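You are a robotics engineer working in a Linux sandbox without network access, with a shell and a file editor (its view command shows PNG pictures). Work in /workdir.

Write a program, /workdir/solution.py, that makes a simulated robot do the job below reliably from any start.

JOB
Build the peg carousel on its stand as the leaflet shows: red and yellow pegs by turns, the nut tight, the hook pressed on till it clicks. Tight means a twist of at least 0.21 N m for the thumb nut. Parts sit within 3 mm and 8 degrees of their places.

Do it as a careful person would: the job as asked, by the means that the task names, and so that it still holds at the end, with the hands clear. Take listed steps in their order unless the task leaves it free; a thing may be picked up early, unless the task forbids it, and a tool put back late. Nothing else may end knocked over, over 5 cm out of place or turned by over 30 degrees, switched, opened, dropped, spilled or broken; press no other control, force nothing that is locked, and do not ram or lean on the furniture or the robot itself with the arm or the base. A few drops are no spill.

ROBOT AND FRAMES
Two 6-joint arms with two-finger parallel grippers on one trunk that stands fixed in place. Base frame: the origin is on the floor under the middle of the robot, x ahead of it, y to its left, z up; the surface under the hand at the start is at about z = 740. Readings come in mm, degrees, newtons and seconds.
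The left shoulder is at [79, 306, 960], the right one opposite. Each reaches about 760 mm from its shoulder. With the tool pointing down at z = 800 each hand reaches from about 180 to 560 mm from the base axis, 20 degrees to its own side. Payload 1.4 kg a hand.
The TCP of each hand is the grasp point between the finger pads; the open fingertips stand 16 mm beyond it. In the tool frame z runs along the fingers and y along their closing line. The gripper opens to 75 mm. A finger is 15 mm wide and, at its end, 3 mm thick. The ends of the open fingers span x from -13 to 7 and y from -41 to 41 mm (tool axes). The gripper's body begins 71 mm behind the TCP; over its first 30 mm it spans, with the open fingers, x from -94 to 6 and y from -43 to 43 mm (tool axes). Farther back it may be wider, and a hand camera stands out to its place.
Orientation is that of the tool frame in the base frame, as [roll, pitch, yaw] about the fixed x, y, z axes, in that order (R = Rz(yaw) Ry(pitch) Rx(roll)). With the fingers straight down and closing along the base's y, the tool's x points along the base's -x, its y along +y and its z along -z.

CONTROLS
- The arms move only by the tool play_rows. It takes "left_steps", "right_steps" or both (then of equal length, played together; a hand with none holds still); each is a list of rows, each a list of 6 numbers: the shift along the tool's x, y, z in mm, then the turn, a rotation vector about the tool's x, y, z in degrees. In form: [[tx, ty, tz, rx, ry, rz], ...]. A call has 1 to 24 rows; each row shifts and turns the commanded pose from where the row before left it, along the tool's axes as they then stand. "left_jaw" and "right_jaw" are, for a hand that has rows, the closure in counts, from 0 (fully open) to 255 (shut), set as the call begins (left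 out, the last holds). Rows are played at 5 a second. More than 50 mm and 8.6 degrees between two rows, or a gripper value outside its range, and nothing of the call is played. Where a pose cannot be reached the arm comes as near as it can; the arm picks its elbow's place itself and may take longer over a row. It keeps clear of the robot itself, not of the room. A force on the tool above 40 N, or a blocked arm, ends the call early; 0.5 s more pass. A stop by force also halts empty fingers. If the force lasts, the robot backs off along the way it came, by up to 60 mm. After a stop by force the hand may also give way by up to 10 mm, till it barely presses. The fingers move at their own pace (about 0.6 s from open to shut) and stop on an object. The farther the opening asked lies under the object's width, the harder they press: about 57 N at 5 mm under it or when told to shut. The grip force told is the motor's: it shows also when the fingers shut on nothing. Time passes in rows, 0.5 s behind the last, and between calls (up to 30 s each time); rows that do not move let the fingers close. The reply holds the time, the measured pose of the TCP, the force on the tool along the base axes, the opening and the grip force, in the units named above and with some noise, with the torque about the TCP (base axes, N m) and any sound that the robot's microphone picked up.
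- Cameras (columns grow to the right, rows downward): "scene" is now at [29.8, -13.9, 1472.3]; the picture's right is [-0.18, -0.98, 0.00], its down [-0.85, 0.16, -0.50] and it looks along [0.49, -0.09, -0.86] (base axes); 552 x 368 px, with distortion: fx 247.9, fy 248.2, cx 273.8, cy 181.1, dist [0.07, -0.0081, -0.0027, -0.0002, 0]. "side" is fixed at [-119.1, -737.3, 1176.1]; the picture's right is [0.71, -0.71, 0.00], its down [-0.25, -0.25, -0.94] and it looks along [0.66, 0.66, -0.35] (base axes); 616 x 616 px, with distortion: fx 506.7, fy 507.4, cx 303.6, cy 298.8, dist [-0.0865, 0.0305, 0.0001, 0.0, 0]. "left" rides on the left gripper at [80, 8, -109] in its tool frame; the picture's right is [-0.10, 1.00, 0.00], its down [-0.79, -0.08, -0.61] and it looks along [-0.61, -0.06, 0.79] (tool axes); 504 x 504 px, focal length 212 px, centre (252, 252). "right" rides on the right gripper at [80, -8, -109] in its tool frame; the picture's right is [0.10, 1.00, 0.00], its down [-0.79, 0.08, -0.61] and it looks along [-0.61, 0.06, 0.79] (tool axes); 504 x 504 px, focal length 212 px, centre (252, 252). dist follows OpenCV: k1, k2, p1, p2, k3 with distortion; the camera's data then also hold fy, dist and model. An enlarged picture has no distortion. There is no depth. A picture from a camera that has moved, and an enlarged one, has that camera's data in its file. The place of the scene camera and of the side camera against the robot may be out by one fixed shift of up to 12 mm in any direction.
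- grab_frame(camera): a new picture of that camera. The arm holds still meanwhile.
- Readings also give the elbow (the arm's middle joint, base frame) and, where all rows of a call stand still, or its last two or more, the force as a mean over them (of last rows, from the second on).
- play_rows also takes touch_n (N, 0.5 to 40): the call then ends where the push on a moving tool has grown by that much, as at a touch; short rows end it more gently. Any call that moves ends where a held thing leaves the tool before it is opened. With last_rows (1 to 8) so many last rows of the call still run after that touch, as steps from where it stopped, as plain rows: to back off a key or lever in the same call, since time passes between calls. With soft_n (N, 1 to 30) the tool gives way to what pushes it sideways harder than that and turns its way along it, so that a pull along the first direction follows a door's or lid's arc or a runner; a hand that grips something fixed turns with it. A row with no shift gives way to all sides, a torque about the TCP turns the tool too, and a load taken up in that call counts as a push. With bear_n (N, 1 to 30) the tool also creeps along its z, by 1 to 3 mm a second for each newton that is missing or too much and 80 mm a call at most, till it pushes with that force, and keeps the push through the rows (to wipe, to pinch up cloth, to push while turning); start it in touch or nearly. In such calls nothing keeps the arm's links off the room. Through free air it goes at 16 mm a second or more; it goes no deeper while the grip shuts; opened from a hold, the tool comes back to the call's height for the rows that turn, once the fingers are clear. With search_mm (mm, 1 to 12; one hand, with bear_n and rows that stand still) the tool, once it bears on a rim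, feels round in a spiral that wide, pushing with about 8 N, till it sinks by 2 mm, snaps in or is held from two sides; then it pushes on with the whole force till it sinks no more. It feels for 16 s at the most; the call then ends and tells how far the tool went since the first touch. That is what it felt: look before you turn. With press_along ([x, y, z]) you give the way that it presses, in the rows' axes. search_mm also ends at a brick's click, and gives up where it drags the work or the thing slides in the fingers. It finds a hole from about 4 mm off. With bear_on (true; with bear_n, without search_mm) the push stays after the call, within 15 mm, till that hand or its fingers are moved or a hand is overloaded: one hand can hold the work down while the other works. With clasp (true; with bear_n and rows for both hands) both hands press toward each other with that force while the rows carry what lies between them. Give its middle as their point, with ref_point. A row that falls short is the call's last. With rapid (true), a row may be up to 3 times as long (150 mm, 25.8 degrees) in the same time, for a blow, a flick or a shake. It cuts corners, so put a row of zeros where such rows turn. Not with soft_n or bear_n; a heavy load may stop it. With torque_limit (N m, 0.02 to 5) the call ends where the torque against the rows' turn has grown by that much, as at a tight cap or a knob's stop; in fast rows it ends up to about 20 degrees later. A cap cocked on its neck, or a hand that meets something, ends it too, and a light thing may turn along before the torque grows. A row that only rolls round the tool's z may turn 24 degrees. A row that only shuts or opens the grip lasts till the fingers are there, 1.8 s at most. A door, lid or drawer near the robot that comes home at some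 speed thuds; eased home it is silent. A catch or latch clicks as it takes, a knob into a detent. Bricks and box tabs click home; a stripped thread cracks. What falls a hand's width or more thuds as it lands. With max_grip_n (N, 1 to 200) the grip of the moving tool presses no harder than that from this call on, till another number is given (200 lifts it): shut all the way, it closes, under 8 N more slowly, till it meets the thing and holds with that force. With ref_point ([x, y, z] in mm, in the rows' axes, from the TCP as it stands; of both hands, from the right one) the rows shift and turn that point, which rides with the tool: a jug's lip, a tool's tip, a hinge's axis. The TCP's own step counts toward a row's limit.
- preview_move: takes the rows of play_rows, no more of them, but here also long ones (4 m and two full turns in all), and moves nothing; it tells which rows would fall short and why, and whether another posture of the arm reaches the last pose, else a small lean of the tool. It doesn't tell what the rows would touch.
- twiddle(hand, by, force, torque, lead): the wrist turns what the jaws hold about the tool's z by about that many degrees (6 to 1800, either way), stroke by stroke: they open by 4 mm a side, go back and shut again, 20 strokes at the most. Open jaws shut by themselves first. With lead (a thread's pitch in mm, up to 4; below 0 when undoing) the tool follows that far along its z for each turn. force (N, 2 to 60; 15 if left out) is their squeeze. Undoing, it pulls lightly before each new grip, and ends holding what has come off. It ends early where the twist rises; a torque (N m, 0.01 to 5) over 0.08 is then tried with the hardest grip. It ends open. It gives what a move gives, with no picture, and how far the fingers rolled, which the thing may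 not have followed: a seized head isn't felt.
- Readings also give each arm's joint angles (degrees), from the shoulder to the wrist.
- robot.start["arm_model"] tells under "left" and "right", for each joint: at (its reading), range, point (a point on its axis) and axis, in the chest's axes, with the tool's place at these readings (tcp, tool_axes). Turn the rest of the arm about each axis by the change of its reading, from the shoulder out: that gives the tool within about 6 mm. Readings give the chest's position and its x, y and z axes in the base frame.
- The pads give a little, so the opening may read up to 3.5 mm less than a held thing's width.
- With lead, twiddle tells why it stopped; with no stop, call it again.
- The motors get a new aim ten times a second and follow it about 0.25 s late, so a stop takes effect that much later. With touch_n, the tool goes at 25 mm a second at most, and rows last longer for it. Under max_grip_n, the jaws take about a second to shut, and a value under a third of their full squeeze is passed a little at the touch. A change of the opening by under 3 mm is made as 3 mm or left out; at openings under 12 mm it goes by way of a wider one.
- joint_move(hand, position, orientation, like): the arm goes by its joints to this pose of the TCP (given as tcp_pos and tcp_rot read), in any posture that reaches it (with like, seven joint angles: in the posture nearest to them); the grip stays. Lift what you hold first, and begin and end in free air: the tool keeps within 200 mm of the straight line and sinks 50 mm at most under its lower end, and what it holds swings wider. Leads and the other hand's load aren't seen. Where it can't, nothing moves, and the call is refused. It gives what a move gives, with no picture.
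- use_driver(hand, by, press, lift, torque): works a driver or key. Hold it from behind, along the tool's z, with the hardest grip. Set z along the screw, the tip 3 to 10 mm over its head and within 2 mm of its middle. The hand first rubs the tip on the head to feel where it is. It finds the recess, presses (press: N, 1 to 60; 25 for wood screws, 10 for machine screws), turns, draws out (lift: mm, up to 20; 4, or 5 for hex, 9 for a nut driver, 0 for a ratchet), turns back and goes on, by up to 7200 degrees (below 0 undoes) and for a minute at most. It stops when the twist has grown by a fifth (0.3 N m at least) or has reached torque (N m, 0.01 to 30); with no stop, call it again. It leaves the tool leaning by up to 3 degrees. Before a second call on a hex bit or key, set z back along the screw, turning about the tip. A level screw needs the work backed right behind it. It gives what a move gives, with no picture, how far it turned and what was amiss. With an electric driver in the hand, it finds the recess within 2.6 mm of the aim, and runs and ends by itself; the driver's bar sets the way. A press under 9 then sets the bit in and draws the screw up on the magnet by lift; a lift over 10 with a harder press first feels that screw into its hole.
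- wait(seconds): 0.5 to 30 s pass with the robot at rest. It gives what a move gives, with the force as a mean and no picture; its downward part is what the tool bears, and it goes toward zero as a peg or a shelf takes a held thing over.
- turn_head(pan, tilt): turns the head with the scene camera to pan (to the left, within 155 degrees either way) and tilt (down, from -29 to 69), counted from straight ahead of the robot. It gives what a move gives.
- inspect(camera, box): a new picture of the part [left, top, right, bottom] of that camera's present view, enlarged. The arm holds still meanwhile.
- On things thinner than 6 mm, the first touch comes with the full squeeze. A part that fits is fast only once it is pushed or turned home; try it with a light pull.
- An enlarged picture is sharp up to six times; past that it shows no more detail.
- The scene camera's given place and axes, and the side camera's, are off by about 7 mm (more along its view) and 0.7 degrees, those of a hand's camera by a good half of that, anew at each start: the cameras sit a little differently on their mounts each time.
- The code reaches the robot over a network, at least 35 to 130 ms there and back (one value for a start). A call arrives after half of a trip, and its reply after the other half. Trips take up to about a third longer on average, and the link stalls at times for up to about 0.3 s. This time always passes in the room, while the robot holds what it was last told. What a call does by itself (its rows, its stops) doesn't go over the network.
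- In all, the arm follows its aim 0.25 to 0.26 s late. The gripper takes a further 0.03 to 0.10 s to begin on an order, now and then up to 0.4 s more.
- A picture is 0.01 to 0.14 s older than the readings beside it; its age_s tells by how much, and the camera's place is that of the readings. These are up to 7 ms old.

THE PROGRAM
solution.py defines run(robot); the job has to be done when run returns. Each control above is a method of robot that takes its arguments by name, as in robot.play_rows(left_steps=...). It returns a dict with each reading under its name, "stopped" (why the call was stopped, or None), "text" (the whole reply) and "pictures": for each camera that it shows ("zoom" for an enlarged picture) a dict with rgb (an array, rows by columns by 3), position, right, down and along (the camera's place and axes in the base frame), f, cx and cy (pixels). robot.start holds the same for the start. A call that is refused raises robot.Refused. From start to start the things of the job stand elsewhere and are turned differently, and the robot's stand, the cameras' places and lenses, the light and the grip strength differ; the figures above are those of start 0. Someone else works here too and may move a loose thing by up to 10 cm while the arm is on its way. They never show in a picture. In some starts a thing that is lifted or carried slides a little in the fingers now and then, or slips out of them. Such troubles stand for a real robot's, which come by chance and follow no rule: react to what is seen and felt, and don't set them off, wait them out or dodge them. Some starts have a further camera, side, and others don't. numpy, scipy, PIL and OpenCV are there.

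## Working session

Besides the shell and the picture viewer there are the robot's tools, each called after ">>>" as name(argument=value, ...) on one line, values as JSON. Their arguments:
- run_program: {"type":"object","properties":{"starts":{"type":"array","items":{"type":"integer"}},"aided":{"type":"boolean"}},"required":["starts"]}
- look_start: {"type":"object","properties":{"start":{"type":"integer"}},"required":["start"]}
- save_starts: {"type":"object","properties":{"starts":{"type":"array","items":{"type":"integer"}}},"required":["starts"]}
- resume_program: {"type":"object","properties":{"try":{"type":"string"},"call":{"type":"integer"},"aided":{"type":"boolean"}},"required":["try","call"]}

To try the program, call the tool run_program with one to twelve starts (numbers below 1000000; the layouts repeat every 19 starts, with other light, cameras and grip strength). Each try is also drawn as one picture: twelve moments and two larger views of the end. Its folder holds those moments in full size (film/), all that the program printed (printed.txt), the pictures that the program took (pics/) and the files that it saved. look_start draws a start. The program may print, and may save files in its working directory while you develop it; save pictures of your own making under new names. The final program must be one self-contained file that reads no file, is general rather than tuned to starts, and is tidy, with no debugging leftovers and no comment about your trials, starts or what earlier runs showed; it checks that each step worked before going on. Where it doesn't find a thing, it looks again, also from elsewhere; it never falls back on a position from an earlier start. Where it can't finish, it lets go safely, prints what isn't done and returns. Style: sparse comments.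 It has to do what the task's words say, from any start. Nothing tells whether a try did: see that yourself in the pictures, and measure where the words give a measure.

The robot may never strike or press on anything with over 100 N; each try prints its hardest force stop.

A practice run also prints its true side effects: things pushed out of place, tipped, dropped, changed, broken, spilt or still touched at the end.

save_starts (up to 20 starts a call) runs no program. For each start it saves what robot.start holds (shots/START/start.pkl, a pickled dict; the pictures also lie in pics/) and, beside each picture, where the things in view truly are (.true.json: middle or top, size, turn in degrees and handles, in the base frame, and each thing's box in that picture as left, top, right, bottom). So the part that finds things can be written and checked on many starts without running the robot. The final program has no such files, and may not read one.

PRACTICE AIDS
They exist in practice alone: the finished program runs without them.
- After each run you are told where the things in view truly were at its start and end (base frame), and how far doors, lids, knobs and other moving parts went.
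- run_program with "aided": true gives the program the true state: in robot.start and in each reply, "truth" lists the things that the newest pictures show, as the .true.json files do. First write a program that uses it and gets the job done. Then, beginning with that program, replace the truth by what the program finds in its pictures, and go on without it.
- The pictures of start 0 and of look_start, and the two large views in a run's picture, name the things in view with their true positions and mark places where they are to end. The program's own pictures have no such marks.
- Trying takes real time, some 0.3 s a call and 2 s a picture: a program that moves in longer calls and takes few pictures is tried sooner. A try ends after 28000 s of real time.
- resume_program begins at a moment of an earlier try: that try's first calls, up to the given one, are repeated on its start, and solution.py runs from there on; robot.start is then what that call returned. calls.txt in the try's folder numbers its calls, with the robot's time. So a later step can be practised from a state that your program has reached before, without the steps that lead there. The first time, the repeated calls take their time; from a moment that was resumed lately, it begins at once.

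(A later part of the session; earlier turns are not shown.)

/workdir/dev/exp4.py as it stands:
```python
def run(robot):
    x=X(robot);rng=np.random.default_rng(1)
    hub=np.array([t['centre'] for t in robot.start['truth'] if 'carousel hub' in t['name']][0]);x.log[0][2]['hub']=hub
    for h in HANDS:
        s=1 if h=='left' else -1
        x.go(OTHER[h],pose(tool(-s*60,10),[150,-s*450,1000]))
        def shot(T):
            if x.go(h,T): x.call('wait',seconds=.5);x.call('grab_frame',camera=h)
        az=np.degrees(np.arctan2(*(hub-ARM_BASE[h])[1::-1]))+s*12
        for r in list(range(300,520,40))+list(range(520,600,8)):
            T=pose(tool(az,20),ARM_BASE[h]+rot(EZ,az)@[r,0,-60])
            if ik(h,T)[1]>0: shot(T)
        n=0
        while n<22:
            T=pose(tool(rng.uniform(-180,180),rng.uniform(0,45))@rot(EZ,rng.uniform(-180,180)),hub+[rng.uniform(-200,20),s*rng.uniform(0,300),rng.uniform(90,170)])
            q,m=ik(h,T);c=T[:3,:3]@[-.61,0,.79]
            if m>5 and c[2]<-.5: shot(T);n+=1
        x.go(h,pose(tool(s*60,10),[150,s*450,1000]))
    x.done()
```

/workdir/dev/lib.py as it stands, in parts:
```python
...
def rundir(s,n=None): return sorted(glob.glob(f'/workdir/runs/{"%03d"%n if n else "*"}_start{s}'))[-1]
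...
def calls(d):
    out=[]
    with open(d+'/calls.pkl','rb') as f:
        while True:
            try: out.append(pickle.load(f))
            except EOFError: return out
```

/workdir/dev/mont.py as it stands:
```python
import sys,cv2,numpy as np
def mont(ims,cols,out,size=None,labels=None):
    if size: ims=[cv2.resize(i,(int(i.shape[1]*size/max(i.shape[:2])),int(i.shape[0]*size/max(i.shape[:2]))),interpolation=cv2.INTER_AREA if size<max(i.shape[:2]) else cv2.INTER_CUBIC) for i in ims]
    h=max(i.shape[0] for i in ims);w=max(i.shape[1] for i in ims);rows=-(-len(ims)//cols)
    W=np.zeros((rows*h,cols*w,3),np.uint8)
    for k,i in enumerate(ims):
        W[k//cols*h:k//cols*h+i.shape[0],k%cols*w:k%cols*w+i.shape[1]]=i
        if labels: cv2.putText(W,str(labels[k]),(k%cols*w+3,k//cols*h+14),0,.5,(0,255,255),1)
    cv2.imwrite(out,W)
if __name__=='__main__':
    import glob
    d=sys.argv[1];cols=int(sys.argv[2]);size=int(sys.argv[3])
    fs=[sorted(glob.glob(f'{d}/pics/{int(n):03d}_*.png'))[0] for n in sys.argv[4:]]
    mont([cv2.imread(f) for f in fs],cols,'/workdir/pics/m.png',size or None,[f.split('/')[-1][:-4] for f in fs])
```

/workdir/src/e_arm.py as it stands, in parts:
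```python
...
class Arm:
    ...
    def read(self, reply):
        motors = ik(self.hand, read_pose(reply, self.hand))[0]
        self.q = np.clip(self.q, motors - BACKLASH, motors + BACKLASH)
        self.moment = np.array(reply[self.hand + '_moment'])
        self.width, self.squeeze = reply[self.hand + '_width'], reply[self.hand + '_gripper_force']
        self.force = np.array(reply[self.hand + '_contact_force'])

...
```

View /workdir/runs/029_start7/film.png

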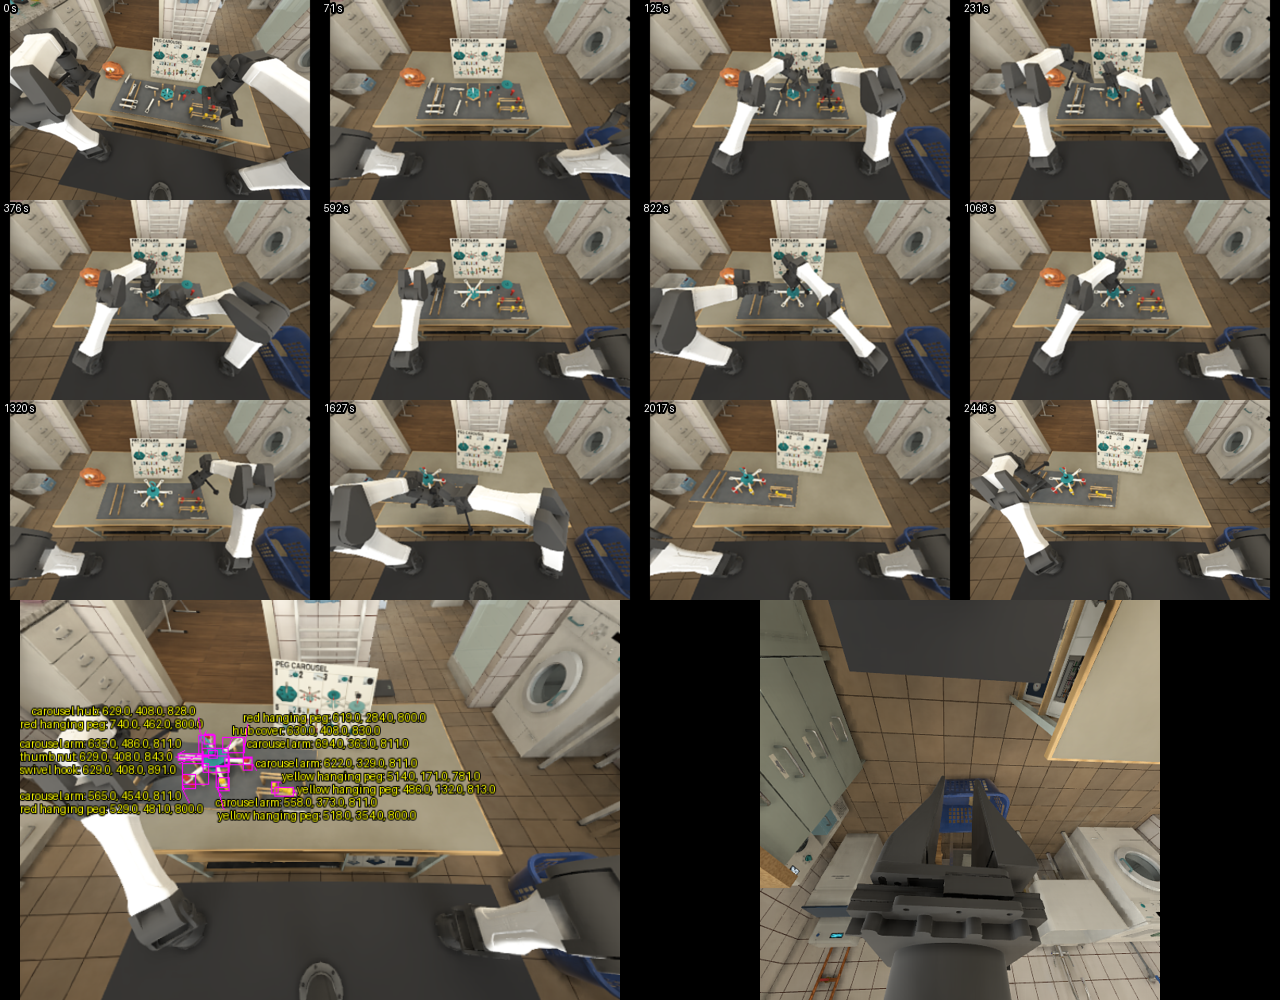

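```bash
cd /workdir; awk '$1>=975 && $1<=1070' runs/029_start7/out.txt | cut -c1-210
```

```text
976 1448s anchor 0.77 [ 0.    0.02 -0.01  0.04  0.01  0.01] ('0.79 1.0', array([-0.23,  0.52, -0.12])) ('0.75 1.0', array([ 0.43, -0.87, -0.38])) 
976 1448s held red ['0.90'] [ 0.25  0.39  0.19  0.25 -0.32 -0.17] 0.92 1.0 0.88 1.0  [v260] [v261]
976 1448s enter ('red', 30) left 0.8 q2 72 [ 0.95 -0.32] [ 0.   -0.59  0.82] [-0.82  0.55 41.03] [-0.6   0.19 40.76 -0.32  0.53  0.05] [0.2 0.6 1.3] 
977 1451s down [ 0.13  0.48 11.76  0.09  0.1   0.18] [0.2 0.9 2.2] 
981 1454s anchor 0.71 [ 0.09  0.18  0.2   0.17 -0.04  0.3 ] ('0.80 1.0', array([-0.23,  0.62,  0.1 ])) ('0.63 1.0', array([ 0.67, -1.35,  0.18])) 
981 1454s sits ('red', 30) 0.93 [ 0.64  0.39 -0.09  0.54 -0.13 -0.85]  [v262] [v263]
981 1454s STATE 981 real 3191 
981 1454s plan yellow [-125. -320.   37.]  right stop 4.3 cpu 1.5 
981 1454s plan yellow [-124. -270.   37.]  left fit 2.3 cpu 0.2 
981 1454s travel right 35 -63.1 [-95. -10. 105.  80.   0.   0.] 
984 1467s travel left 20 -0.9 [-52.  52.  59.  34.  23.  33.] 
986 1472s look left sup 0.86 0.86 n 497 tries 1 doubt 4 [ 0.27  2.2  -2.91  0.49 -0.28 -0.08]  [v264]
987 1472s examine yellow mean 0.58 sup 0.84 0 [-0.6  -0.71  0.28  0.02  0.07 -2.  ]  [v265]
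990 1476s at 0.9 [ 0.51  0.4  -0.69  0.12  0.06 -0.06] [-2.3  5.3 -0.4] 
991 1476s refit yellow [  0.87   0.07 140.  ] [-0.1  -0.53  0.27 -0.28  0.05  0.11]  [v266]
992 1478s grip width 21.8 of 21.0 [ 0.07  1.4  -3.23  0.85  0.23  0.46] 
993 1481s relax 
996 1483s held yellow ['0.66'] [ 0.66 -0.19 -0.4  -2.06 -3.23  1.58] 0.66 1.0  [v267]
996 1483s plan yellow held  left fit 0.8 cpu 0.0 
996 1483s travel left 21 -1.1 [-8. 43. 60. 72. 35. 83.] 
998 1489s held yellow ['0.71'] [ 0.91  0.21 -0.51  3.74 -2.85 -1.5 ] 0.71 1.0  [v268]
1000 1490s look left sup 0.03 0.03 n 1024 tries 15 doubt 4 [0. 0. 0. 0. 0. 0.]  [v269]
1000 1490s watch right 3.4 2.8 [ 0.74  0.52 -0.43] 280.0 [-0.05 -0.69 -0.72] 
1000 1490s travel right 36 -58.6 [ 36.  22. 117. -20. -20.  80.] 
1003 1505s look right sup 0.04 0.04 n 1185 tries 15 doubt 4 [0. 0. 0. 0. 0. 0.]  [v270]
1005 1505s anchor 0.12 [0. 0. 0. 0. 0. 0.] ('0.15 1.0', array([-0.48,  0.1 , -0.29])) ('0.10 1.0', array([-1.1 ,  0.11,  0.11])) 
1005 1505s held yellow ['0.73'] [-0.08  0.06 -4.01 -0.61 -4.57 -0.67] 0.94 1.0 0.52 1.0  [v271] [v272]
1013 1521s anchor 0.11 [0. 0. 0. 0. 0. 0.] ('0.06 1.0', array([ 0.04, -0.02, -0.02])) ('0.17 1.0', array([-1.18, -0.24, -0.07])) 
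1013 1521s held yellow ['0.81'] [ 1.91  0.05  3.14  0.16  0.58 -0.05] 0.68 1.0 0.95 1.0  [v273] [v274]
1013 1521s enter ('yellow', 90) left 0.6 q2 74 [ 0.96 -0.27] [ 0.   -0.25  0.67] [-0.61  0.48 42.68] [-0.64  1.45 38.97  0.62  0.19  0.05] [ 0.3 -0.3  0. ] 
1014 1525s down [-0.08  0.97  9.45  0.19 -0.02 -0.05] [ 0.1 -0.5  1.7] 
1018 1529s anchor 0.04 [0. 0. 0. 0. 0. 0.] ('0.06 1.0', array([-0.07,  0.01,  0.01])) ('0.03 1.0', array([ 0.18,  0.06, -0.06])) 
1018 1529s sits ('yellow', 90) 0.22 [0. 0. 0. 0. 0. 0.]  [v275] [v276]
1018 1529s TROUBLE a yellow does not sit 
1018 1529s STATE 1018 real 3574 
1018 1529s travel left 37 -59.6 [ 95. -10. 105.  80.   0.   0.] 
1020 1540s travel right 36 -77.0 [-95. -10. 105.  80.   0.   0.] 
1031 1548s hub [-0.01  0.01 -0.   -0.    0.    0.06] [ 0.02  0.01 38.  ] 
1031 1548s shows ('red', 270) 0.0 px [ 0.  0. 81.] 
1031 1548s shows ('red', 150) 0.0 px [ 0.05  0.01 83.  ] 
1031 1548s shows ('red', 30) 0.0 px [ 0.  0. 59.] 
1031 1548s shows ('yellow', 210) 0.0 px [ 0.  0. 80.] 
1031 1548s watch left 2.0 1.8 [ 0.74 -0.51 -0.43] 280.0 [0. 0. 0.] 
1031 1548s travel left 32 -72.0 [-23.  21. 133. -32.  32. -68.] 
1034 1559s look left sup 0.02 0.02 n 1091 tries 15 doubt 4 [0. 0. 0. 0. 0. 0.]  [v277]
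1034 1559s watch right 1.9 1.7 [ 0.43  0.82 -0.38] 280.0 [ 0.73 -0.51 -0.45] 
1034 1559s travel right 31 -72.0 [  7.  11. 119.  17. -34. -41.] 
1037 1573s look right sup 0.03 0.03 n 949 tries 15 doubt 4 [0. 0. 0. 0. 0. 0.]  [v278]
1039 1573s anchor 0.02 [0. 0. 0. 0. 0. 0.] ('0.00 1.0', array([0., 0., 0.])) ('0.04 1.0', array([ 0.12, -0.08,  0.15])) 
1039 1573s sits ('red', 270) 0.00 [0. 0. 0. 0. 0. 0.]  [v279] [v280]
1039 1573s travel left 32 -72.0 [ 95. -10. 105.  80.   0.   0.] 
1041 1590s travel right 31 -72.0 [-95. -10. 105.  80.   0.   0.] 
1043 1597s watch left 1.8 1.6 [ 0.2  -0.9  -0.38] 280.0 [0. 0. 0.] 
1043 1597s travel left 34 -72.0 [  4.   3. 126.  36.  45.  76.] 
1046 1606s look left sup 0.06 0.06 n 884 tries 15 doubt 4 [0. 0. 0. 0. 0. 0.]  [v281]
1046 1606s watch right 2.6 2.2 [ 0.76  0.24 -0.61] 280.0 [ 0.21 -0.89 -0.4 ] 
1046 1606s travel right 34 -25.7 [63. 27. 84. 45. 23. 46.] 
1049 1620s look right sup 0.03 0.03 n 1053 tries 15 doubt 4 [0. 0. 0. 0. 0. 0.]  [v282]
1051 1620s anchor 0.02 [0. 0. 0. 0. 0. 0.] ('0.01 1.0', array([-0.02, -0.04,  0.05])) ('0.03 1.0', array([0.05, 0.1 , 0.09])) 
1051 1620s sits ('red', 150) 0.01 [0. 0. 0. 0. 0. 0.]  [v283] [v284]
1051 1620s travel left 34 -28.1 [ 95. -10. 105.  80.   0.   0.] 
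1053 1638s travel right 34 -26.4 [-95. -10. 105.  80.   0.   0.] 
1055 1646s watch left 1.8 1.6 [ 0.74 -0.51 -0.43] 280.0 [0. 0. 0.] 
1055 1646s travel left 27 -72.0 [  7.  36. 103.   3.  54. -39.] 
1058 1653s look left sup 0.06 0.06 n 1014 tries 15 doubt 4 [0. 0. 0. 0. 0. 0.]  [v285]
1058 1653s watch right 2.2 1.8 [ 0.43  0.82 -0.38] 280.0 [ 0.73 -0.51 -0.46] 
1058 1653s travel right 36 -72.0 [ 27.  43.  72.  23. -22. -22.] 
1061 1668s look right sup 0.04 0.04 n 1153 tries 15 doubt 4 [0. 0. 0. 0. 0. 0.]  [v286]
1063 1668s anchor 0.01 [0. 0. 0. 0. 0. 0.] ('0.02 1.0', array([-0.03,  0.05, -0.06])) ('0.01 1.0', array([ 0.01, -0.01, -0.02])) 
1063 1668s sits ('red', 30) 0.01 [0. 0. 0. 0. 0. 0.]  [v287] [v288]
1063 1668s travel left 27 -72.0 [ 95. -10. 105.  80.   0.   0.] 
1065 1684s travel right 36 -72.0 [-95. -10. 105.  80.   0.   0.] 
1067 1692s watch left 1.9 1.7 [ 0.25 -0.86 -0.44] 280.0 [0. 0. 0.] 
1067 1692s travel left 30 -77.0 [-15.  18. 109.  34.  44.  25.] 
1070 1700s look left sup 0.05 0.05 n 1006 tries 15 doubt 4 [0. 0. 0. 0. 0. 0.]  [v289]
1070 1700s watch right 2.8 2.1 [ 0.76  0.24 -0.61] 280.0 [ 0.25 -0.85 -0.46] 
1070 1700s travel right 27 -47.6 [ 53.   4. 114.  35.  19.  36.] 
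```

```bash
cd /workdir; cat src/e_arm.py; cat dev/v2.py dev/c.py
```

```text
# ---------------------------------------------------------------- one arm: calibration and motion

DEAD_BAND = np.array([0.38, 0.85, 0.5, 0.45, 0.46, 0.42])
BACKLASH = np.array([0.16, 0.03, 0.03, 0.02, 0.04, 0.02])
STIFFNESS = np.array([1.4, 1.4, 1.4, 0.175, 0.175, 0.175])  # N m to a degree
AIM_SPARE = np.array([1.0, 1.0, 4.0, 0.6, 0.6, 0.6])
LEAST_STEP = np.array([0.02, 0.04, 0.04, 0.05, 0.05, 0.1])
LOCAL_ERROR = np.array([1.0, 1.0, 1.0, 0.3, 0.3, 0.3])


class Calibration:
    """A Kalman filter on the joints' zeros, a shift of the base and an error that is local to a posture."""

    def __init__(self, hand):
        self.hand, self.last = hand, None
        self.x = np.zeros(15)
        self.P = np.diag(np.r_[1.0, 1.2, 1.2, 2.2, 2.0, 2.2, 12, 12, 9, LOCAL_ERROR] ** 2)
        # The readings are best in the middle of the work space, so the shift goes with the zeros.
        middle = np.array([0, 25, 85, 65, 0, 0.0])
        link = np.eye(15)
        link[6:9, :6] = -self.jacobian(middle, np.eye(4))[:3, :6]
        self.P = link @ self.P @ link.T

    def tool(self, q, kit, x=None):
        x = self.x if x is None else x
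        T = fk(self.hand, q + x[:6])
        T = pose(from_vec(x[9:])[:3, :3] @ T[..., :3, :3], T[..., :3, 3] + x[6:9] + x[9:12])
        return inv(kit) @ T

    def joints(self, T, kit):
        T, x = kit @ T, self.x
        return ik(self.hand, pose(from_vec(x[9:])[:3, :3].T @ T[..., :3, :3], T[..., :3, 3] - x[6:9] - x[9:12]), x[:6])

    def jacobian(self, q, kit):
        T = self.tool(q, kit)
        return np.array([offset_from(self.tool(q, kit, self.x + d), T, np.zeros(3)) for d in np.eye(15) * 0.01]).T * 100

    def expect(self, q, kit, drift=0.2):
        """The covariance of the tool's pose at a posture."""
        if self.last is not None:
            keep = np.r_[np.ones(9), np.full(6, np.exp(-np.abs(q - self.last) @ [8, 8, 6, 4, 3, 2] / 250))]
            self.x = self.x * keep
            self.P = self.P * np.outer(keep, keep) + np.diag((1 - keep ** 2) * np.r_[np.zeros(9), LOCAL_ERROR ** 2])
        self.P = self.P + np.diag(np.r_[np.zeros(9), drift * LOCAL_ERROR] ** 2)
        self.last = q
        J = self.jacobian(q, kit)
        return J @ self.P @ J.T

    def learn(self, q, kit, T, info):
        """Take in a tool pose that was fitted with the expected covariance as its prior."""
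        J = self.jacobian(q, kit)
        S = J @ self.P @ J.T
        gain = self.P @ J.T @ np.linalg.inv(S)
        for _ in range(2):
            self.x = self.x + gain @ offset_from(T, self.tool(q, kit), np.zeros(3))
        self.P = self.P - gain @ (S - np.linalg.inv(info)) @ gain.T


class Arm:
    """Poses are true ones in the kit frame; q and aim are as the robot reads and commands them."""

    def __init__(self, rig, hand):
        self.rig, self.hand, self.cal, self.q = rig, hand, Calibration(hand), np.zeros(6)
        self.read(rig.reply)
        self.aim = read_pose(rig.reply, hand)
        picture = rig.reply['pictures'][hand]
        self.mount = inv(self.aim) @ camera_pose(picture)
        self.lens = picture['f'], np.array([picture['cx'], picture['cy']]), len(picture['rgb'])
        self.lag = np.array([-DEAD_BAND, DEAD_BAND])
        self.held, self.grip, self.grade, self.gains = None, None, None, np.ones(3)

    def read(self, reply):
        motors = ik(self.hand, read_pose(reply, self.hand))[0]
        self.q = np.clip(self.q, motors - BACKLASH, motors + BACKLASH)
        self.moment = np.array(reply[self.hand + '_moment'])
        self.width, self.squeeze = reply[self.hand + '_width'], reply[self.hand + '_gripper_force']
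        self.force = np.array(reply[self.hand + '_contact_force'])

    def tool(self, q=None):
        return self.cal.tool(self.q if q is None else q, self.rig.kit)

    def joints(self, T):
        return self.cal.joints(T, self.rig.kit)

    def load(self):
        """The pose of the held part."""
        return self.tool() @ inv(self.grip)

    def play(self, aims, **options):
        """Play joint aims as rows. Only a touch that was asked for may end them early."""
        rows = []
        for T in fk(self.hand, np.clip(aims, LOW - AIM_SPARE, HIGH + AIM_SPARE)):
            v = to_vec(inv(self.aim) @ T)
            count = int(max(np.linalg.norm(v[:3]) / 48, np.linalg.norm(v[3:]) / 8.3)) + 1
            for X in blend(self.aim, T, np.arange(1, count + 1) / count):
                v = to_vec(inv(self.aim) @ X)
                rows.append([round(float(a), 1) for a in v[:3]] + [round(float(a), 2) for a in v[3:]])
                self.aim = self.aim @ from_vec(rows[-1])
        for first in range(0, len(rows), 24):
            reply = self.rig.call('play_rows', **{self.hand + '_steps': rows[first:first + 24]}, **options)
            if reply['stopped'] or 'out of reach' in reply['text']:
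                self.rig.relax()
                if 'touch_n' in options:
                    return
                raise Trouble(f"the {self.hand} hand stopped short: {reply['stopped'] or 'out of reach'}")

    def rates(self, q, point):
        """How a point of the tool shifts and turns for a degree of each joint."""
        return np.array([offset_from(self.tool(q + d), self.tool(q), point) for d in np.eye(6) * 0.01]).T * 100

    def lead(self, q, point, force):
        """How far the joints' aims must lead for a point of the tool to push with a force."""
        return force @ np.degrees(self.rates(q, point)[:3]) / 1000 / STIFFNESS

    def outward(self, T):
        """The level way from the shoulder to a pose."""
        return unit((T[:3, 3] - apply(inv(self.rig.kit), ARM_BASE[self.hand])) * [1, 1, 0])

    def follow(self, path, trust=1.0, free=True, **options):
        """Go along joint positions, with each joint's aim ahead by its friction."""
        start, ahead = self.q, ik(self.hand, self.aim)[0] - self.q
        at, aims = start.copy(), []
        way = np.zeros(6)
        moving = np.abs(np.array(path) - start).max(0) > LEAST_STEP
        for q in path:
            step = moving & (np.abs(q - at) > LEAST_STEP)
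            way, at = np.where(step, np.sign(q - at), way), np.where(step, q, at)
            lag = np.where(way > 0, self.lag[1], self.lag[0])
            taut = ahead / lag > 0.6
            aims.append(np.where(way == 0, start + 0.6 * ahead,
                                 q + np.where(taut & (np.abs(q - start) < 0.5), ahead, trust * lag)))
        self.play(aims, **options)
        seen = ik(self.hand, self.aim)[0] - self.q
        if free and (np.abs(seen) > DEAD_BAND + 2.5).any():
            self.rig.relax()
        elif free:
            for side, sign in enumerate((-1, 1)):
                moved = (way == sign) & ((self.q - start) * sign > 0.15)
                new = sign * np.clip(sign * seen, 0.4 * DEAD_BAND, 1.6 * DEAD_BAND)
                self.lag[side] += np.where(moved, 0.3 * (new - self.lag[side]), 0)

    def line(self, T, step=6.0, **options):
        """Go straight to a pose."""
        now = self.tool()
        far, turn = gap(now, T)
        count = int(max(far / step, turn / step * 2)) + 1
        self.follow(self.joints(blend(now, T, np.arange(1, count + 1) / count))[0], **options)

    def settle(self, T, point=(0, 0, 0), near=(0.5, 0.5, 0.7), lean=0.8, tries=10):
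        """Bring a point of the tool to where it is at pose T. Returns the error left, in tolerances (outward, across, up)."""
        out = self.outward(T)
        scale = block_diag(np.array([out, np.cross(EZ, out), EZ]) / np.c_[list(near)], np.eye(3) / lean)
        for n in range(tries + 1):
            error = scale @ offset_from(T, self.tool(), point)
            if np.abs(error).max() < 1 or n == tries:
                return np.abs(error).max()
            if n == 6 and np.abs(error).max() > 3:
                self.rig.relax()
            J = scale @ self.rates(self.q, point)
            turn = np.linalg.solve(J.T @ J + np.eye(6) * 0.5, J.T @ error)
            self.follow([self.q + turn * min(1, 3 / np.abs(turn).max())], trust=0.8)

    def jaw(self, opening, force=200):
        """Set the fingers. As they let go the aim goes slack, so that friction keeps the arm where it is."""
        counts = int(np.clip(round(255 * (1 - opening / 75)), 0, 255))
        aim = self.q + self.lag.mean(0) if opening and self.squeeze > 2 else ik(self.hand, self.aim)[0]
        self.play([aim], max_grip_n=force, **{self.hand + '_jaw': counts})
        for _ in range(3):
            if abs(self.width - opening) > 3 and self.squeeze < min(0.5 * force, 4):
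                self.rig.call('wait', seconds=0.5)


class Rig:
    """The robot, with its latest readings."""

    def __init__(self, robot):
        self.robot, self.reply, self.kit, self.clicks = robot, robot.start, np.eye(4), 0
        self.arms = {hand: Arm(self, hand) for hand in HANDS}

    def call(self, name, **arguments):
        self.reply = getattr(self.robot, name)(**arguments)
        self.clicks += any(line.startswith('heard') and ('snap' in line or 'click' in line)
                           for line in self.reply['text'].splitlines())
        if 'left_tcp_pos' in self.reply:
            for arm in self.arms.values():
                arm.read(self.reply)
        return self.reply

    def relax(self):
        """Command the arms to where they are, so that their aims are known again."""
        note('relax')  #DBG
        for hand, arm in self.arms.items():
            arm.aim = fk(hand, np.clip(arm.q, LOW, HIGH))
            with contextlib.suppress(self.robot.Refused):
                self.call('joint_move', hand=hand, position=arm.aim[:3, 3].tolist(), like=joints_told(hand, arm.q),
                          orientation=Rotation.from_matrix(arm.aim[:3, :3]).as_euler('xyz', degrees=True).tolist())

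    def picture(self, camera, box=None):
        if box is None:
            return self.call('grab_frame', camera=camera)['pictures'][camera]
        return self.call('inspect', camera=camera, box=[int(v) for v in box])['pictures']['zoom']
# v2.py cols size START[:RUN]/n ...
exec(open('/workdir/dev/lib.py').read().replace("'/workdir/src/[a-y]_*.py'","'/workdir/src/[a-f]_*.py'"))
ims=[]
for a in sys.argv[3:]:
    s,n=a.split('/');s=s.split(':');n=int(n);v,b=getview(rundir(s[0],int(s[1]) if len(s)>1 else None),abs(n));ims.append(draw(v,b if n>0 else [],2 if v.w<600 and int(sys.argv[2])>600 else 1))
mont(ims,int(sys.argv[1]),'/workdir/pics/m.png',int(sys.argv[2]),sys.argv[3:])
# c.py START[:RUN] first last : joint aims and readings per call
exec(open('/workdir/dev/lib.py').read().replace("'/workdir/src/[a-y]_*.py'","'/workdir/src/[a-b]_*.py'").replace("SH=dict","#"))
a=sys.argv[1].split(':');C=calls(rundir(a[0],int(a[1]) if len(a)>1 else None));prev=None
for c in C:
    if 'left_tcp_pos' not in c['r']: continue
    for h in HANDS:
        if h+'_steps' in c['k'] and int(sys.argv[2])<=c['n']<=int(sys.argv[3]):
            q=ik(h,read_pose(c['r'],h))[0];aim=ik(h,c['aim'][h])[0];p=prev or c
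            print(c['n'],h[0],len(c['k'][h+'_steps']),'daim',aim-ik(h,p['aim'][h])[0],'dq',q-ik(h,read_pose(p['r'],h))[0],'lag',aim-q,'F',c['r'][h+'_contact_force'],c['r'][h+'_width'],q.round() if c['n']==int(sys.argv[2]) else '')
    prev=c
```

```bash
cd /workdir; export OMP_NUM_THREADS=1; python3 dev/v2.py 3 420 7/264 7/265 7/266 7/267 7/268 7/269; python3 dev/c.py 7 988 1000; cat dev/lib.py; python3 - <<'E'
exec(open('/workdir/dev/lib.py').read().replace("'/workdir/src/[a-y]_*.py'","'/workdir/src/[a-b]_*.py'").replace("SH=dict","#"))
for c in calls(rundir('7')):
    if 985<=c['n']<=1001:
        t=c['r'].get('truth') or []
        print(c['n'],c['name'],c['r'].get('left_tcp_pos'),[(x['name'][:9],x.get('middle')) for x in t if any(k in x['name'] for k in('yellow','board','carousel hub','swivel'))])
E
```

```text
988 l 1 daim [0. 0. 0. 0. 0. 0.] dq [-0.15  0.02  0.26 -0.17 -0.42 -0.05] lag [-0.08  1.23 -0.78  0.11 -0.22 -0.18] F [-2.3, 3.5, 0.6] 40.4 [-53.  52.  59.  33.  22.  33.]
989 l 4 daim [-0.9   6.14 -7.45  2.63  2.28  1.41] dq [-0.79  6.28 -7.39  2.1   1.25  0.77] lag [-0.2   1.09 -0.83  0.64  0.81  0.45] F [-4.0, 7.0, -0.3] 40.4 
990 l 6 daim [-1.18  6.25 -6.57 -0.03 -1.9  -1.9 ] dq [-1.08  6.56 -7.26  0.34 -0.4  -0.96] lag [-0.3   0.77 -0.15  0.27 -0.69 -0.49] F [-2.3, 5.3, -0.4] 40.4 
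992 l 1 daim [0. 0. 0. 0. 0. 0.] dq [-0.09  0.22 -0.05  0.09 -0.44 -0.62] lag [-0.21  0.55 -0.1   0.18 -0.24  0.14] F [1.3, -0.4, 0.7] 21.8 
993 l 12 daim [  0.15   1.44 -16.05  14.93   0.11  -0.04] dq [ -0.82   4.35 -11.67  13.35  -0.76   0.38] lag [ 0.76 -2.36 -4.48  1.76  0.62 -0.29] F [-6.6, 5.0, -11.4] 21.8 
997 l 22 daim [ 47.67 -25.26  26.04  22.48  13.3   51.2 ] dq [ 47.8  -26.41  25.89  23.43  13.18  51.48] lag [ 0.16  0.92 -0.22 -0.57  0.06 -0.35] F [-3.0, -0.1, -0.2] 20.5 
999 l 4 daim [ -2.17  -6.48  12.59 -11.77  -4.86  -2.99] dq [ -1.64  -4.37  11.76 -11.35  -3.8   -2.61] lag [-0.37 -1.2   0.6  -0.99 -0.99 -0.73] F [6.1, -0.3, 0.5] 20.4 
import glob,pickle,sys,json,os
for _f in sorted(glob.glob('/workdir/src/[a-y]_*.py')): exec(compile(open(_f).read(),_f,'exec'))
sys.path.insert(0,'/workdir/dev')
from mont import mont
np.set_printoptions(precision=2,suppress=True,linewidth=170)
I4=np.eye(4)
def draw(v,items,up=1,col=(255,0,255),others=()):
    im=cv2.resize(v.rgb[...,::-1].copy(),None,fx=up,fy=up,interpolation=cv2.INTER_CUBIC)
    for sh,T in items:
        k,_=visible_edges(v,sh,T,list(others)+[b for b in getattr(v,'world',()) if not (b[0] is sh and np.abs(b[1]-T).max()<12)],900)
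        for p in v.pixel(apply(T,sh.P[k])): cv2.circle(im,tuple(np.int32(np.round(((p+.5)*up-.5)*16))),10,col,-1,cv2.LINE_AA,4)
    return im
def pics(run):
    L=pickle.load(open(f'/workdir/runs/{run}/log.pkl','rb'));out=[];last=L[0][2]
    for n,(name,k,r) in enumerate(L):
        if 'left_tcp_pos' in r: last=r
        if name in('inspect','grab_frame'): out.append((n,name,k['camera'],list(r['pictures'].values())[0],last))
    return out,L[0][2]
def load(s):
    o=pickle.load(open(sorted(glob.glob(f'/workdir/runs/01[12]_start{s}/out.pkl'))[-1],'rb'));K=find_kit(o['all'],749)
    m=mosaic(o['all'],[t for b,t in o['tiles']]);v=View(m,inv(K)@camera_pose(m));g=white_balance(v)
    H,sup,c=fit_camera(v,[(STAND,I4),(HUB,I4)],[],inv(v.T)[:3,3],[(v.T,spread(8,1))],[10,6,3,2,2])
    return o,K,v,sup
HUBS={0:(560,-100),1:(510,-100),8:(510,-100),2:(560,0),9:(560,0),12:(560,0),16:(560,0),3:(510,0),4:(510,50),6:(510,50),7:(510,50),11:(510,50),5:(460,200),10:(510,-50),18:(510,-50),13:(510,100),14:(560,-50),15:(510,150),17:(410,250)}
NAMES={'carousel arm':'arm','hub cover':'cover','red hanging peg':'red','yellow hanging peg':'yellow','thumb nut':'nut','swivel hook':'hook'}
def survey(s):
    o,K,v,sup=load(s);sol,cov=find_clutter(v)
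    ign=cov|~area_mask(v,WORK_X,WORK_Y,(TABLE_Z,40))
    known=[(STAND,I4),(HUB,I4)];parts=[]
    for kind in ('cover','hook','red','yellow','nut','arm'):
        f=find_parts(v,kind,COUNTS[kind],known,ign);parts+=f;known+=[p.body for p in f]
    return o,K,v,sol,parts
def nominal_mount(hand):
    s = 1 if hand == 'left' else -1
    along = unit([-80, -8 * s, 103.6]);right = unit(np.cross(EZ, along)) * -1
    return pose(np.c_[right, np.cross(along, right), along], [80, 8 * s, -109])
def note(*a,**k): pass
SH=dict(SHAPES,STAND=STAND,HUB=HUB,PALM=PALM,F1=FINGERS[1],F0=FINGERS[-1],CAMERA=CAMERA)
def rundir(s,n=None): return sorted(glob.glob(f'/workdir/runs/{"%03d"%n if n else "*"}_start{s}'))[-1]
def getview(d,n):
    o=pickle.load(open(f'{d}/v{n:03d}.pkl','rb'));rgb=cv2.imdecode(o['jpg'],1)[...,::-1].copy()
    v=View(dict(rgb=rgb,f=o['f'],cx=o['c'][0]+.5,cy=o['c'][1]+.5),o['T'],o['gains'],[(SH[k],T) for k,T in o['blind']],[(SH[k],T) for k,T in o.get('others',())]);v.world=[(SH[k],T) for k,T in o.get('world',())];v.things=v.world
    return v,[(SH[k],T) for k,T in o['bodies']]
def calls(d):
    out=[]
    with open(d+'/calls.pkl','rb') as f:
        while True:
            try: out.append(pickle.load(f))
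            except EOFError: return out
985 play_rows [382.4, -191.9, 879.6] [('yellow ha', None), ('yellow ha', None), ('yellow ha', None), ('swivel ho', None), ('carousel ', None)]
986 grab_frame None [('yellow ha', None), ('yellow ha', None), ('yellow ha', None), ('swivel ho', None), ('carousel ', None)]
987 inspect None [('yellow ha', None), ('yellow ha', None), ('yellow ha', None), ('swivel ho', None), ('carousel ', None)]
988 play_rows [381.8, -191.8, 877.9] [('yellow ha', None), ('yellow ha', None), ('yellow ha', None), ('swivel ho', None), ('carousel ', None)]
989 play_rows [380.5, -208.8, 858.1] [('yellow ha', None), ('yellow ha', None), ('yellow ha', None), ('swivel ho', None), ('carousel ', None)]
990 play_rows [380.5, -227.4, 835.0] [('yellow ha', None), ('yellow ha', None), ('yellow ha', None), ('swivel ho', None), ('carousel ', None)]
991 inspect None [('yellow ha', None), ('yellow ha', None), ('yellow ha', None), ('swivel ho', None), ('carousel ', None)]
992 play_rows [380.0, -226.8, 832.6] [('yellow ha', None), ('yellow ha', None), ('yellow ha', None), ('swivel ho', None), ('carousel ', None)]
993 play_rows [366.6, -218.7, 836.0] [('yellow ha', None), ('yellow ha', None), ('yellow ha', None), ('swivel ho', None), ('carousel ', None)]
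994 joint_move [365.0, -219.4, 832.5] [('yellow ha', None), ('yellow ha', None), ('yellow ha', None), ('swivel ho', None), ('carousel ', None)]
995 joint_move [365.0, -219.2, 832.3] [('yellow ha', None), ('yellow ha', None), ('yellow ha', None), ('swivel ho', None), ('carousel ', None)]
996 inspect None [('yellow ha', None), ('yellow ha', None), ('yellow ha', None), ('swivel ho', None), ('carousel ', None)]
997 play_rows [518.5, 175.5, 925.9] [('yellow ha', None), ('yellow ha', None), ('yellow ha', None), ('swivel ho', None), ('carousel ', None)]
998 inspect None [('yellow ha', None), ('yellow ha', None), ('yellow ha', None), ('swivel ho', None), ('carousel ', None)]
999 play_rows [514.8, 173.2, 904.6] [('yellow ha', None), ('yellow ha', None), ('yellow ha', None), ('swivel ho', None), ('carousel ', None)]
1000 grab_frame None [('yellow ha', None), ('yellow ha', None), ('yellow ha', None), ('swivel ho', None), ('carousel ', None)]
1001 play_rows [514.8, 172.5, 904.5] [('yellow ha', None), ('yellow ha', None), ('yellow ha', None), ('swivel ho', None), ('carousel ', None)]
```

View /workdir/pics/m.png

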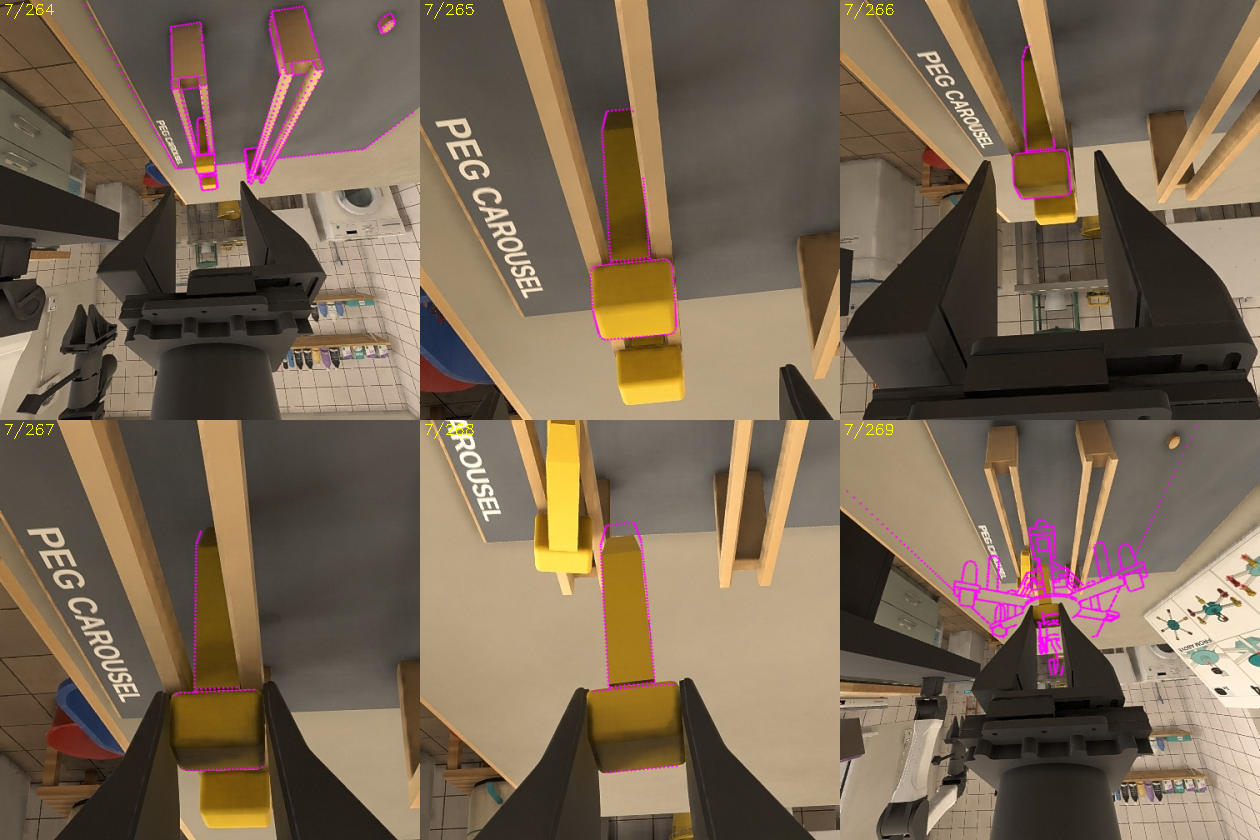

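```bash
cd /workdir; awk '$1>=925' runs/029_start11/out.txt | grep -E "plan|TROUBLE|slid|survey|search|examine|sits|grip|at |hub|relax" | uniq | cut -c1-200 | head -120
```

```text
926 1326s relax 
933 1332s at 0.5 [ 0.27 -0.1  -0.37 -0.14 -0.05  0.02] [ 4.7 -5.6 -0.6] 
935 1334s TROUBLE the fingers do not get round a yellow 
950 1344s hub [-0.28 -0.15 -0.    0.    0.   -0.78] [ 0.96  0.64 38.  ] 
950 1344s survey [('red', [-54.0, -317.0, 37.0], 1), ('yellow', [-132.0, -305.0, 11.0], 0), ('yellow', [-126.0, -208.0, 37.0], 0)]  [v247]
950 1344s plan yellow [-126. -208.   37.]  left fit 2.1 cpu 0.2 
955 1356s examine yellow mean 0.74 sup 0.90 0 [-0.47 -3.57  0.39  0.57 -1.37  0.72]  [v249]
963 1366s at 0.7 [ 0.86 -0.27 -0.32 -0.09 -0.16  0.09] [ 1.2 -3.8  0.2] 
965 1367s grip width 16.2 of 17.0 [-0.32 -0.09 -0.88  0.06  0.19 -0.21] 
967 1370s plan yellow held  left fit 0.6 cpu 0.0 
986 1396s sits ('yellow', 90) 0.98 [ 0.02  0.47 -0.11 -0.12 -0.2  -0.15]  [v259] [v260]
986 1396s plan red [ -54. -317.   37.]  right stop 5.5 cpu 0.9 
986 1396s plan yellow [-132. -305.   11.]  left take inf cpu 0.0 
992 1408s examine red mean 0.96 sup 0.95 8 [  0.05 -10.55   1.48   0.19   0.59   0.37]  [v262]
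992 1408s replan 10.8 0.7 0.07836733759666004 [ 0.  0. 60.] 
992 1408s plan red [ -54. -327.   39.]  right stop 4.8 cpu 1.0 
992 1408s plan yellow [-132. -305.   11.]  left take inf cpu 0.0 
995 1416s examine red mean 0.80 sup 0.98 0 [-0.69  4.47  0.14  0.82 -0.02  0.52]  [v264]
998 1422s at 0.4 [ 0.4  -0.1   0.04  0.24 -0.05 -0.1 ] [0.  0.4 1.4] 
1000 1423s grip width 16.2 of 17.0 [-1.38  0.14 -2.84  0.11  0.29 -0.01] 
1002 1426s plan red held  right pass 5.8 cpu 0.6 
1018 1452s grip width 9.3 of 10.0 [ 0.44 -0.89 -0.21 -0.21 -0.    0.  ] 
1024 1467s plan red held  left pass 5.8 cpu 0.8 
1040 1501s grip width 9.0 of 10.0 [ 0.5   1.44  1.18  0.19 -0.03 -0.02] 
1045 1513s plan red held  right pass 2.8 cpu 0.4 
1062 1538s grip width 16.2 of 17.0 [-0.56  0.04 -1.21 -0.09  0.22 -0.1 ] 
1067 1549s plan red held  left fit 0.8 cpu 0.0 
1093 1585s sits ('red', 30) 0.96 [ 0.38  0.21  0.35  0.69 -0.28 -0.19]  [v292] [v293]
1093 1585s plan yellow [-132. -305.   11.]  left take inf cpu 0.0 
1093 1585s slide yellow 2.1 ('right', array([ 0.12,  0.21, -0.97]), array([ 5.04, 18.69,  9.47]), array([-13.39,  32.34,   0.  ])) 
1099 1608s examine yellow mean 0.78 sup 0.95 8 [  1.08 -11.42  -1.57   0.9    3.99  -1.27]  [v295]
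1099 1608s plan yellow [-131. -316.   10.]  left take inf cpu 0.0 
1099 1608s slide yellow 1.9 ('right', array([ 0.17,  0.17, -0.97]), array([ 5.52, 18.05,  7.72]), array([-13.39,  32.34,   0.  ])) 
1102 1619s examine yellow mean 0.82 sup 0.98 0 [ 0.24 -0.18 -1.49  0.51  0.92 -0.05]  [v297]
1106 1629s slid [-0.51  0.13 -0.35  0.05 -0.13  0.06] [ 1.8 -0.6 -2. ] 
1122 1637s hub [ 0.25  0.1   0.    0.    0.   -1.05] [ 0.95  0.59 37.  ] 
1122 1637s survey [('yellow', [-133.0, -304.0, 12.0], 0)]  [v298]
1122 1637s plan yellow [-133. -304.   12.]  left take inf cpu 0.0 
1122 1637s slide yellow 1.7 ('left', array([ 0.47, -0.47, -0.74]), array([ 3.84, 19.51, -0.66]), array([-14.14,  14.14,   0.  ])) 
1128 1660s examine yellow mean 0.89 sup 0.92 8 [  0.12 -13.36  -2.71   4.35   5.09   1.18]  [v300]
1128 1660s plan yellow [-132. -317.    9.]  left take inf cpu 0.0 
1128 1660s slide yellow 1.6 ('right', array([ 0.33,  0.58, -0.74]), array([ 3.49, 14.21,  7.1 ]), array([-7.65, 18.48,  0.  ])) 
1135 1686s examine yellow mean 0.88 sup 0.99 0 [ 0.22  4.68 -0.29  0.24 -0.36  0.51]  [v302]
1135 1686s plan yellow [-132. -313.    9.]  left take inf cpu 0.0 
1135 1686s slide yellow 1.6 ('right', array([ 0.12,  0.45, -0.88]), array([ 3.05, 16.16, 10.11]), array([-7.65, 18.48,  0.  ])) 
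1139 1701s examine yellow mean 0.70 sup 0.97 0 [ 0.93 -4.26 -0.57  0.13 -0.58 -0.95]  [v304]
1139 1701s plan yellow [-131. -317.    8.]  left take inf cpu 0.0 
1139 1701s slide yellow 2.3 ('left', array([ 0.68, -0.39, -0.62]), array([ -0.41,  10.46, -14.03]), array([-7.65, 18.48,  0.  ])) 
1146 1732s examine yellow mean 0.88 sup 0.79 7 [ 2.44  7.03 -0.3  -0.48  0.07  1.5 ]  [v306]
1146 1732s plan yellow [-129. -310.    8.]  left take inf cpu 0.0 
1146 1732s slide yellow 2.2 ('right', array([ 0.33, -0.33, -0.88]), array([ 1.67, 17.78,  7.59]), array([-7.65, 18.48,  0.  ])) 
1152 1760s examine yellow mean 0.87 sup 0.98 0 [-1.39 -5.54  0.    0.23  0.37 -1.47]  [v308]
1152 1760s plan yellow [-130. -315.    8.]  left take inf cpu 0.0 
1152 1760s slide yellow 2.5 ('right', array([ 0.33,  0.33, -0.88]), array([ 2.65, 11.06, -3.05]), array([-14.14,  14.14,   0.  ])) 
1155 1774s examine yellow mean 0.80 sup 0.84 0 [-0.9  -0.14  0.01  5.26 -3.2  -0.22]  [v310]
1159 1784s slid [-0.1   0.16  0.06  0.27  0.02  0.  ] [ 1.  -2.4 -2.1] 
1175 1791s hub [ 0.29  0.09  0.    0.    0.   -1.01] [ 0.97  0.56 38.  ] 
1175 1791s survey [('yellow', [-150.0, -296.0, 11.0], 0)]  [v311]
1175 1791s plan yellow [-150. -296.   11.]  left take inf cpu 0.0 
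1175 1791s slide yellow 1.2 ('left', array([ 0.47, -0.47, -0.74]), array([  2.02, -15.7 ,   7.56]), array([-13.39, -32.34,   0.  ])) 
1179 1809s examine yellow mean 0.89 sup 0.74 0 [ 5.82 -3.16 -1.7  -1.11 -0.1   1.99]  [v313]
1179 1809s plan yellow [-144. -300.    9.]  left take inf cpu 0.0 
1179 1809s slide yellow 1.5 ('right', array([ 0.41, -0.23, -0.88]), array([  1.32, -13.  ,  21.14]), array([ -7.65, -18.48,   0.  ])) 
1186 1839s examine yellow mean 0.92 sup 0.94 8 [-4.97 -5.94 -0.51  5.42  1.7  -0.3 ]  [v315]
1186 1839s plan yellow [-149. -305.    9.]  left take inf cpu 0.0 
1186 1839s slide yellow 1.4 ('right', array([ 0.23, -0.06, -0.97]), array([  4.96,   9.34, -37.01]), array([  0., 110.,   0.])) 
1189 1851s examine yellow mean 0.92 sup 0.92 0 [-0.28 -0.79  0.45 -0.96  0.54 -0.22]  [v317]
1195 1868s slid [  3.28 -13.36   7.85  -3.32  -1.46  -0.92] [-2.2 -3.3  7.4] 
1212 1880s hub [ 0.28  0.01  0.    0.    0.   -1.  ] [ 0.96  0.61 38.  ] 
1212 1880s survey [('yellow', [-138.0, -226.0, 11.0], 0)]  [v318]
1212 1880s plan yellow [-138. -226.   11.]  left take inf cpu 0.0 
1212 1880s slide yellow 1.9 ('right', array([ 0.17, -0.17, -0.97]), array([-5.93,  9.85, 21.57]), array([-13.39, -32.34,   0.  ])) 
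1217 1906s examine yellow mean 0.93 sup 0.92 0 [ 1.12 -0.78 -1.63  4.12  0.55  1.74]  [v320]
1224 1920s slid [-0.44 -0.21 -1.21 -0.25  0.47 -0.18] [ 1.6  2.1 -1.9] 
1241 1931s hub [ 0.28 -0.    0.    0.    0.   -0.98] [ 0.95  0.55 38.  ] 
1241 1931s survey [('yellow', [-138.0, -226.0, 11.0], 0)]  [v321]
1241 1931s plan yellow [-138. -226.   11.]  left take inf cpu 0.0 
1241 1931s slide yellow 1.7 ('right', array([ 0.17, -0.17, -0.97]), array([-6.21, 12.54, 22.39]), array([-13.39, -32.34,   0.  ])) 
1246 1958s examine yellow mean 0.79 sup 0.82 0 [ 0.71 -1.55 -1.44  1.11  0.42  1.78]  [v323]
1251 1968s slid [-0.35 -0.73 -0.77 -0.29  0.46  0.02] [ 1.2  3.  -1.2] 
1268 1980s hub [ 0.27  0.    0.    0.    0.   -1.02] [ 0.96  0.6  38.  ] 
1268 1980s survey [('yellow', [-138.0, -226.0, 11.0], 0)]  [v324]
1268 1980s plan yellow [-138. -226.   11.]  left take inf cpu 0.0 
1268 1980s slide yellow 2.6 ('left', array([ 0.23, -0.41, -0.88]), array([-8.09, 11.09, 19.42]), array([-13.39, -32.34,   0.  ])) 
1272 2009s examine yellow mean 0.72 sup 0.75 0 [ 1.6  -0.04 -0.58 -0.03 -1.37  3.58]  [v326]
1276 2021s slid [ 0.39 -0.34  0.69  0.06 -0.25 -0.09] [-2.3  6.2  0.5] 
1293 2034s hub [ 0.28  0.    0.    0.    0.   -1.02] [ 0.96  0.57 38.  ] 
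1293 2034s survey [('yellow', [-132.0, -236.0, 12.0], 0)]  [v327]
1293 2034s plan yellow [-132. -236.   12.]  left take inf cpu 0.0 
1293 2034s slide yellow 1.3 ('left', array([ 0.58, -0.33, -0.74]), array([  5.62,  13.78, -18.89]), array([-14.14,  14.14,   0.  ])) 
1298 2053s examine yellow mean 0.83 sup 0.98 4 [ 0.69  0.15 -3.23  3.89  5.76  0.03]  [v329]
1298 2053s plan yellow [-131. -236.    8.]  left take inf cpu 0.0 
1298 2053s slide yellow 1.6 ('right', array([ 0.24,  0.  , -0.97]), array([ 5.34, 18.24, -2.  ]), array([-14.14,  14.14,   0.  ])) 
1304 2081s examine yellow mean 0.73 sup 0.75 8 [ 0.63 -7.63 -0.58  0.54  0.22  0.57]  [v331]
1304 2081s plan yellow [-131. -243.    8.]  left take inf cpu 0.0 
1304 2081s slide yellow 1.4 ('left', array([ 0.33, -0.58, -0.74]), array([ 1.61, 19.58, 11.16]), array([-7.65, 18.48,  0.  ])) 
1309 2107s examine yellow mean 0.66 sup 0.91 0 [-1.37 -3.72  1.01 -0.46  0.2   0.11]  [v333]
1309 2107s plan yellow [-132. -247.    9.]  left take inf cpu 0.0 
1309 2107s slide yellow 1.6 ('left', array([ 0.33, -0.33, -0.88]), array([ 5.17, 14.2 , -8.87]), array([-7.65, 18.48,  0.  ])) 
1312 2120s examine yellow mean 0.63 sup 0.91 0 [-0.23 -1.6   0.81  0.66  0.37 -0.55]  [v335]
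1320 2132s slid [ 2.9  -8.27  6.69 -1.82 -0.73 -0.24] [ 2.9 -6.2 -0.1] 
1338 2147s hub [ 0.27  0.    0.    0.    0.   -1.  ] [ 0.95  0.62 38.  ] 
1338 2147s survey [('yellow', [-136.0, -226.0, 12.0], 0)]  [v336]
1338 2147s plan yellow [-136. -226.   12.]  right pass 6.0 cpu 0.9 
1343 2161s examine yellow mean 0.68 sup 0.75 0 [ 0.15 -0.98 -0.21  1.7   3.36 -0.19]  [v338]
1346 2168s at 0.7 [ 0.22  0.84 -0.39 -0.01  0.12  0.23] [0.2 1.5 2. ] 
1348 2169s grip width 20.2 of 21.0 [-0.1   1.32 -0.78 -0.48  0.26  0.29] 
1350 2170s plan yellow held  right stop 4.8 cpu 0.8 
1350 2170s TROUBLE no free way 
1350 2170s plan yellow held aside right stop 5.2 cpu 0.4 
1350 2170s TROUBLE no free way 
1350 2170s plan yellow held aside right stop 6.4 cpu 0.4 
1350 2170s TROUBLE no free way 
1350 2170s plan yellow held aside right stop 7.6 cpu 0.5 
1350 2170s TROUBLE no free way 
1350 2170s plan yellow held aside right stop 8.8 cpu 0.4 
1350 2170s TROUBLE no free way 
1350 2170s plan yellow held aside right stop 8.2 cpu 0.4 
1350 2170s TROUBLE no free way 
1350 2170s plan yellow held aside right stop 8.1 cpu 0.5 
```

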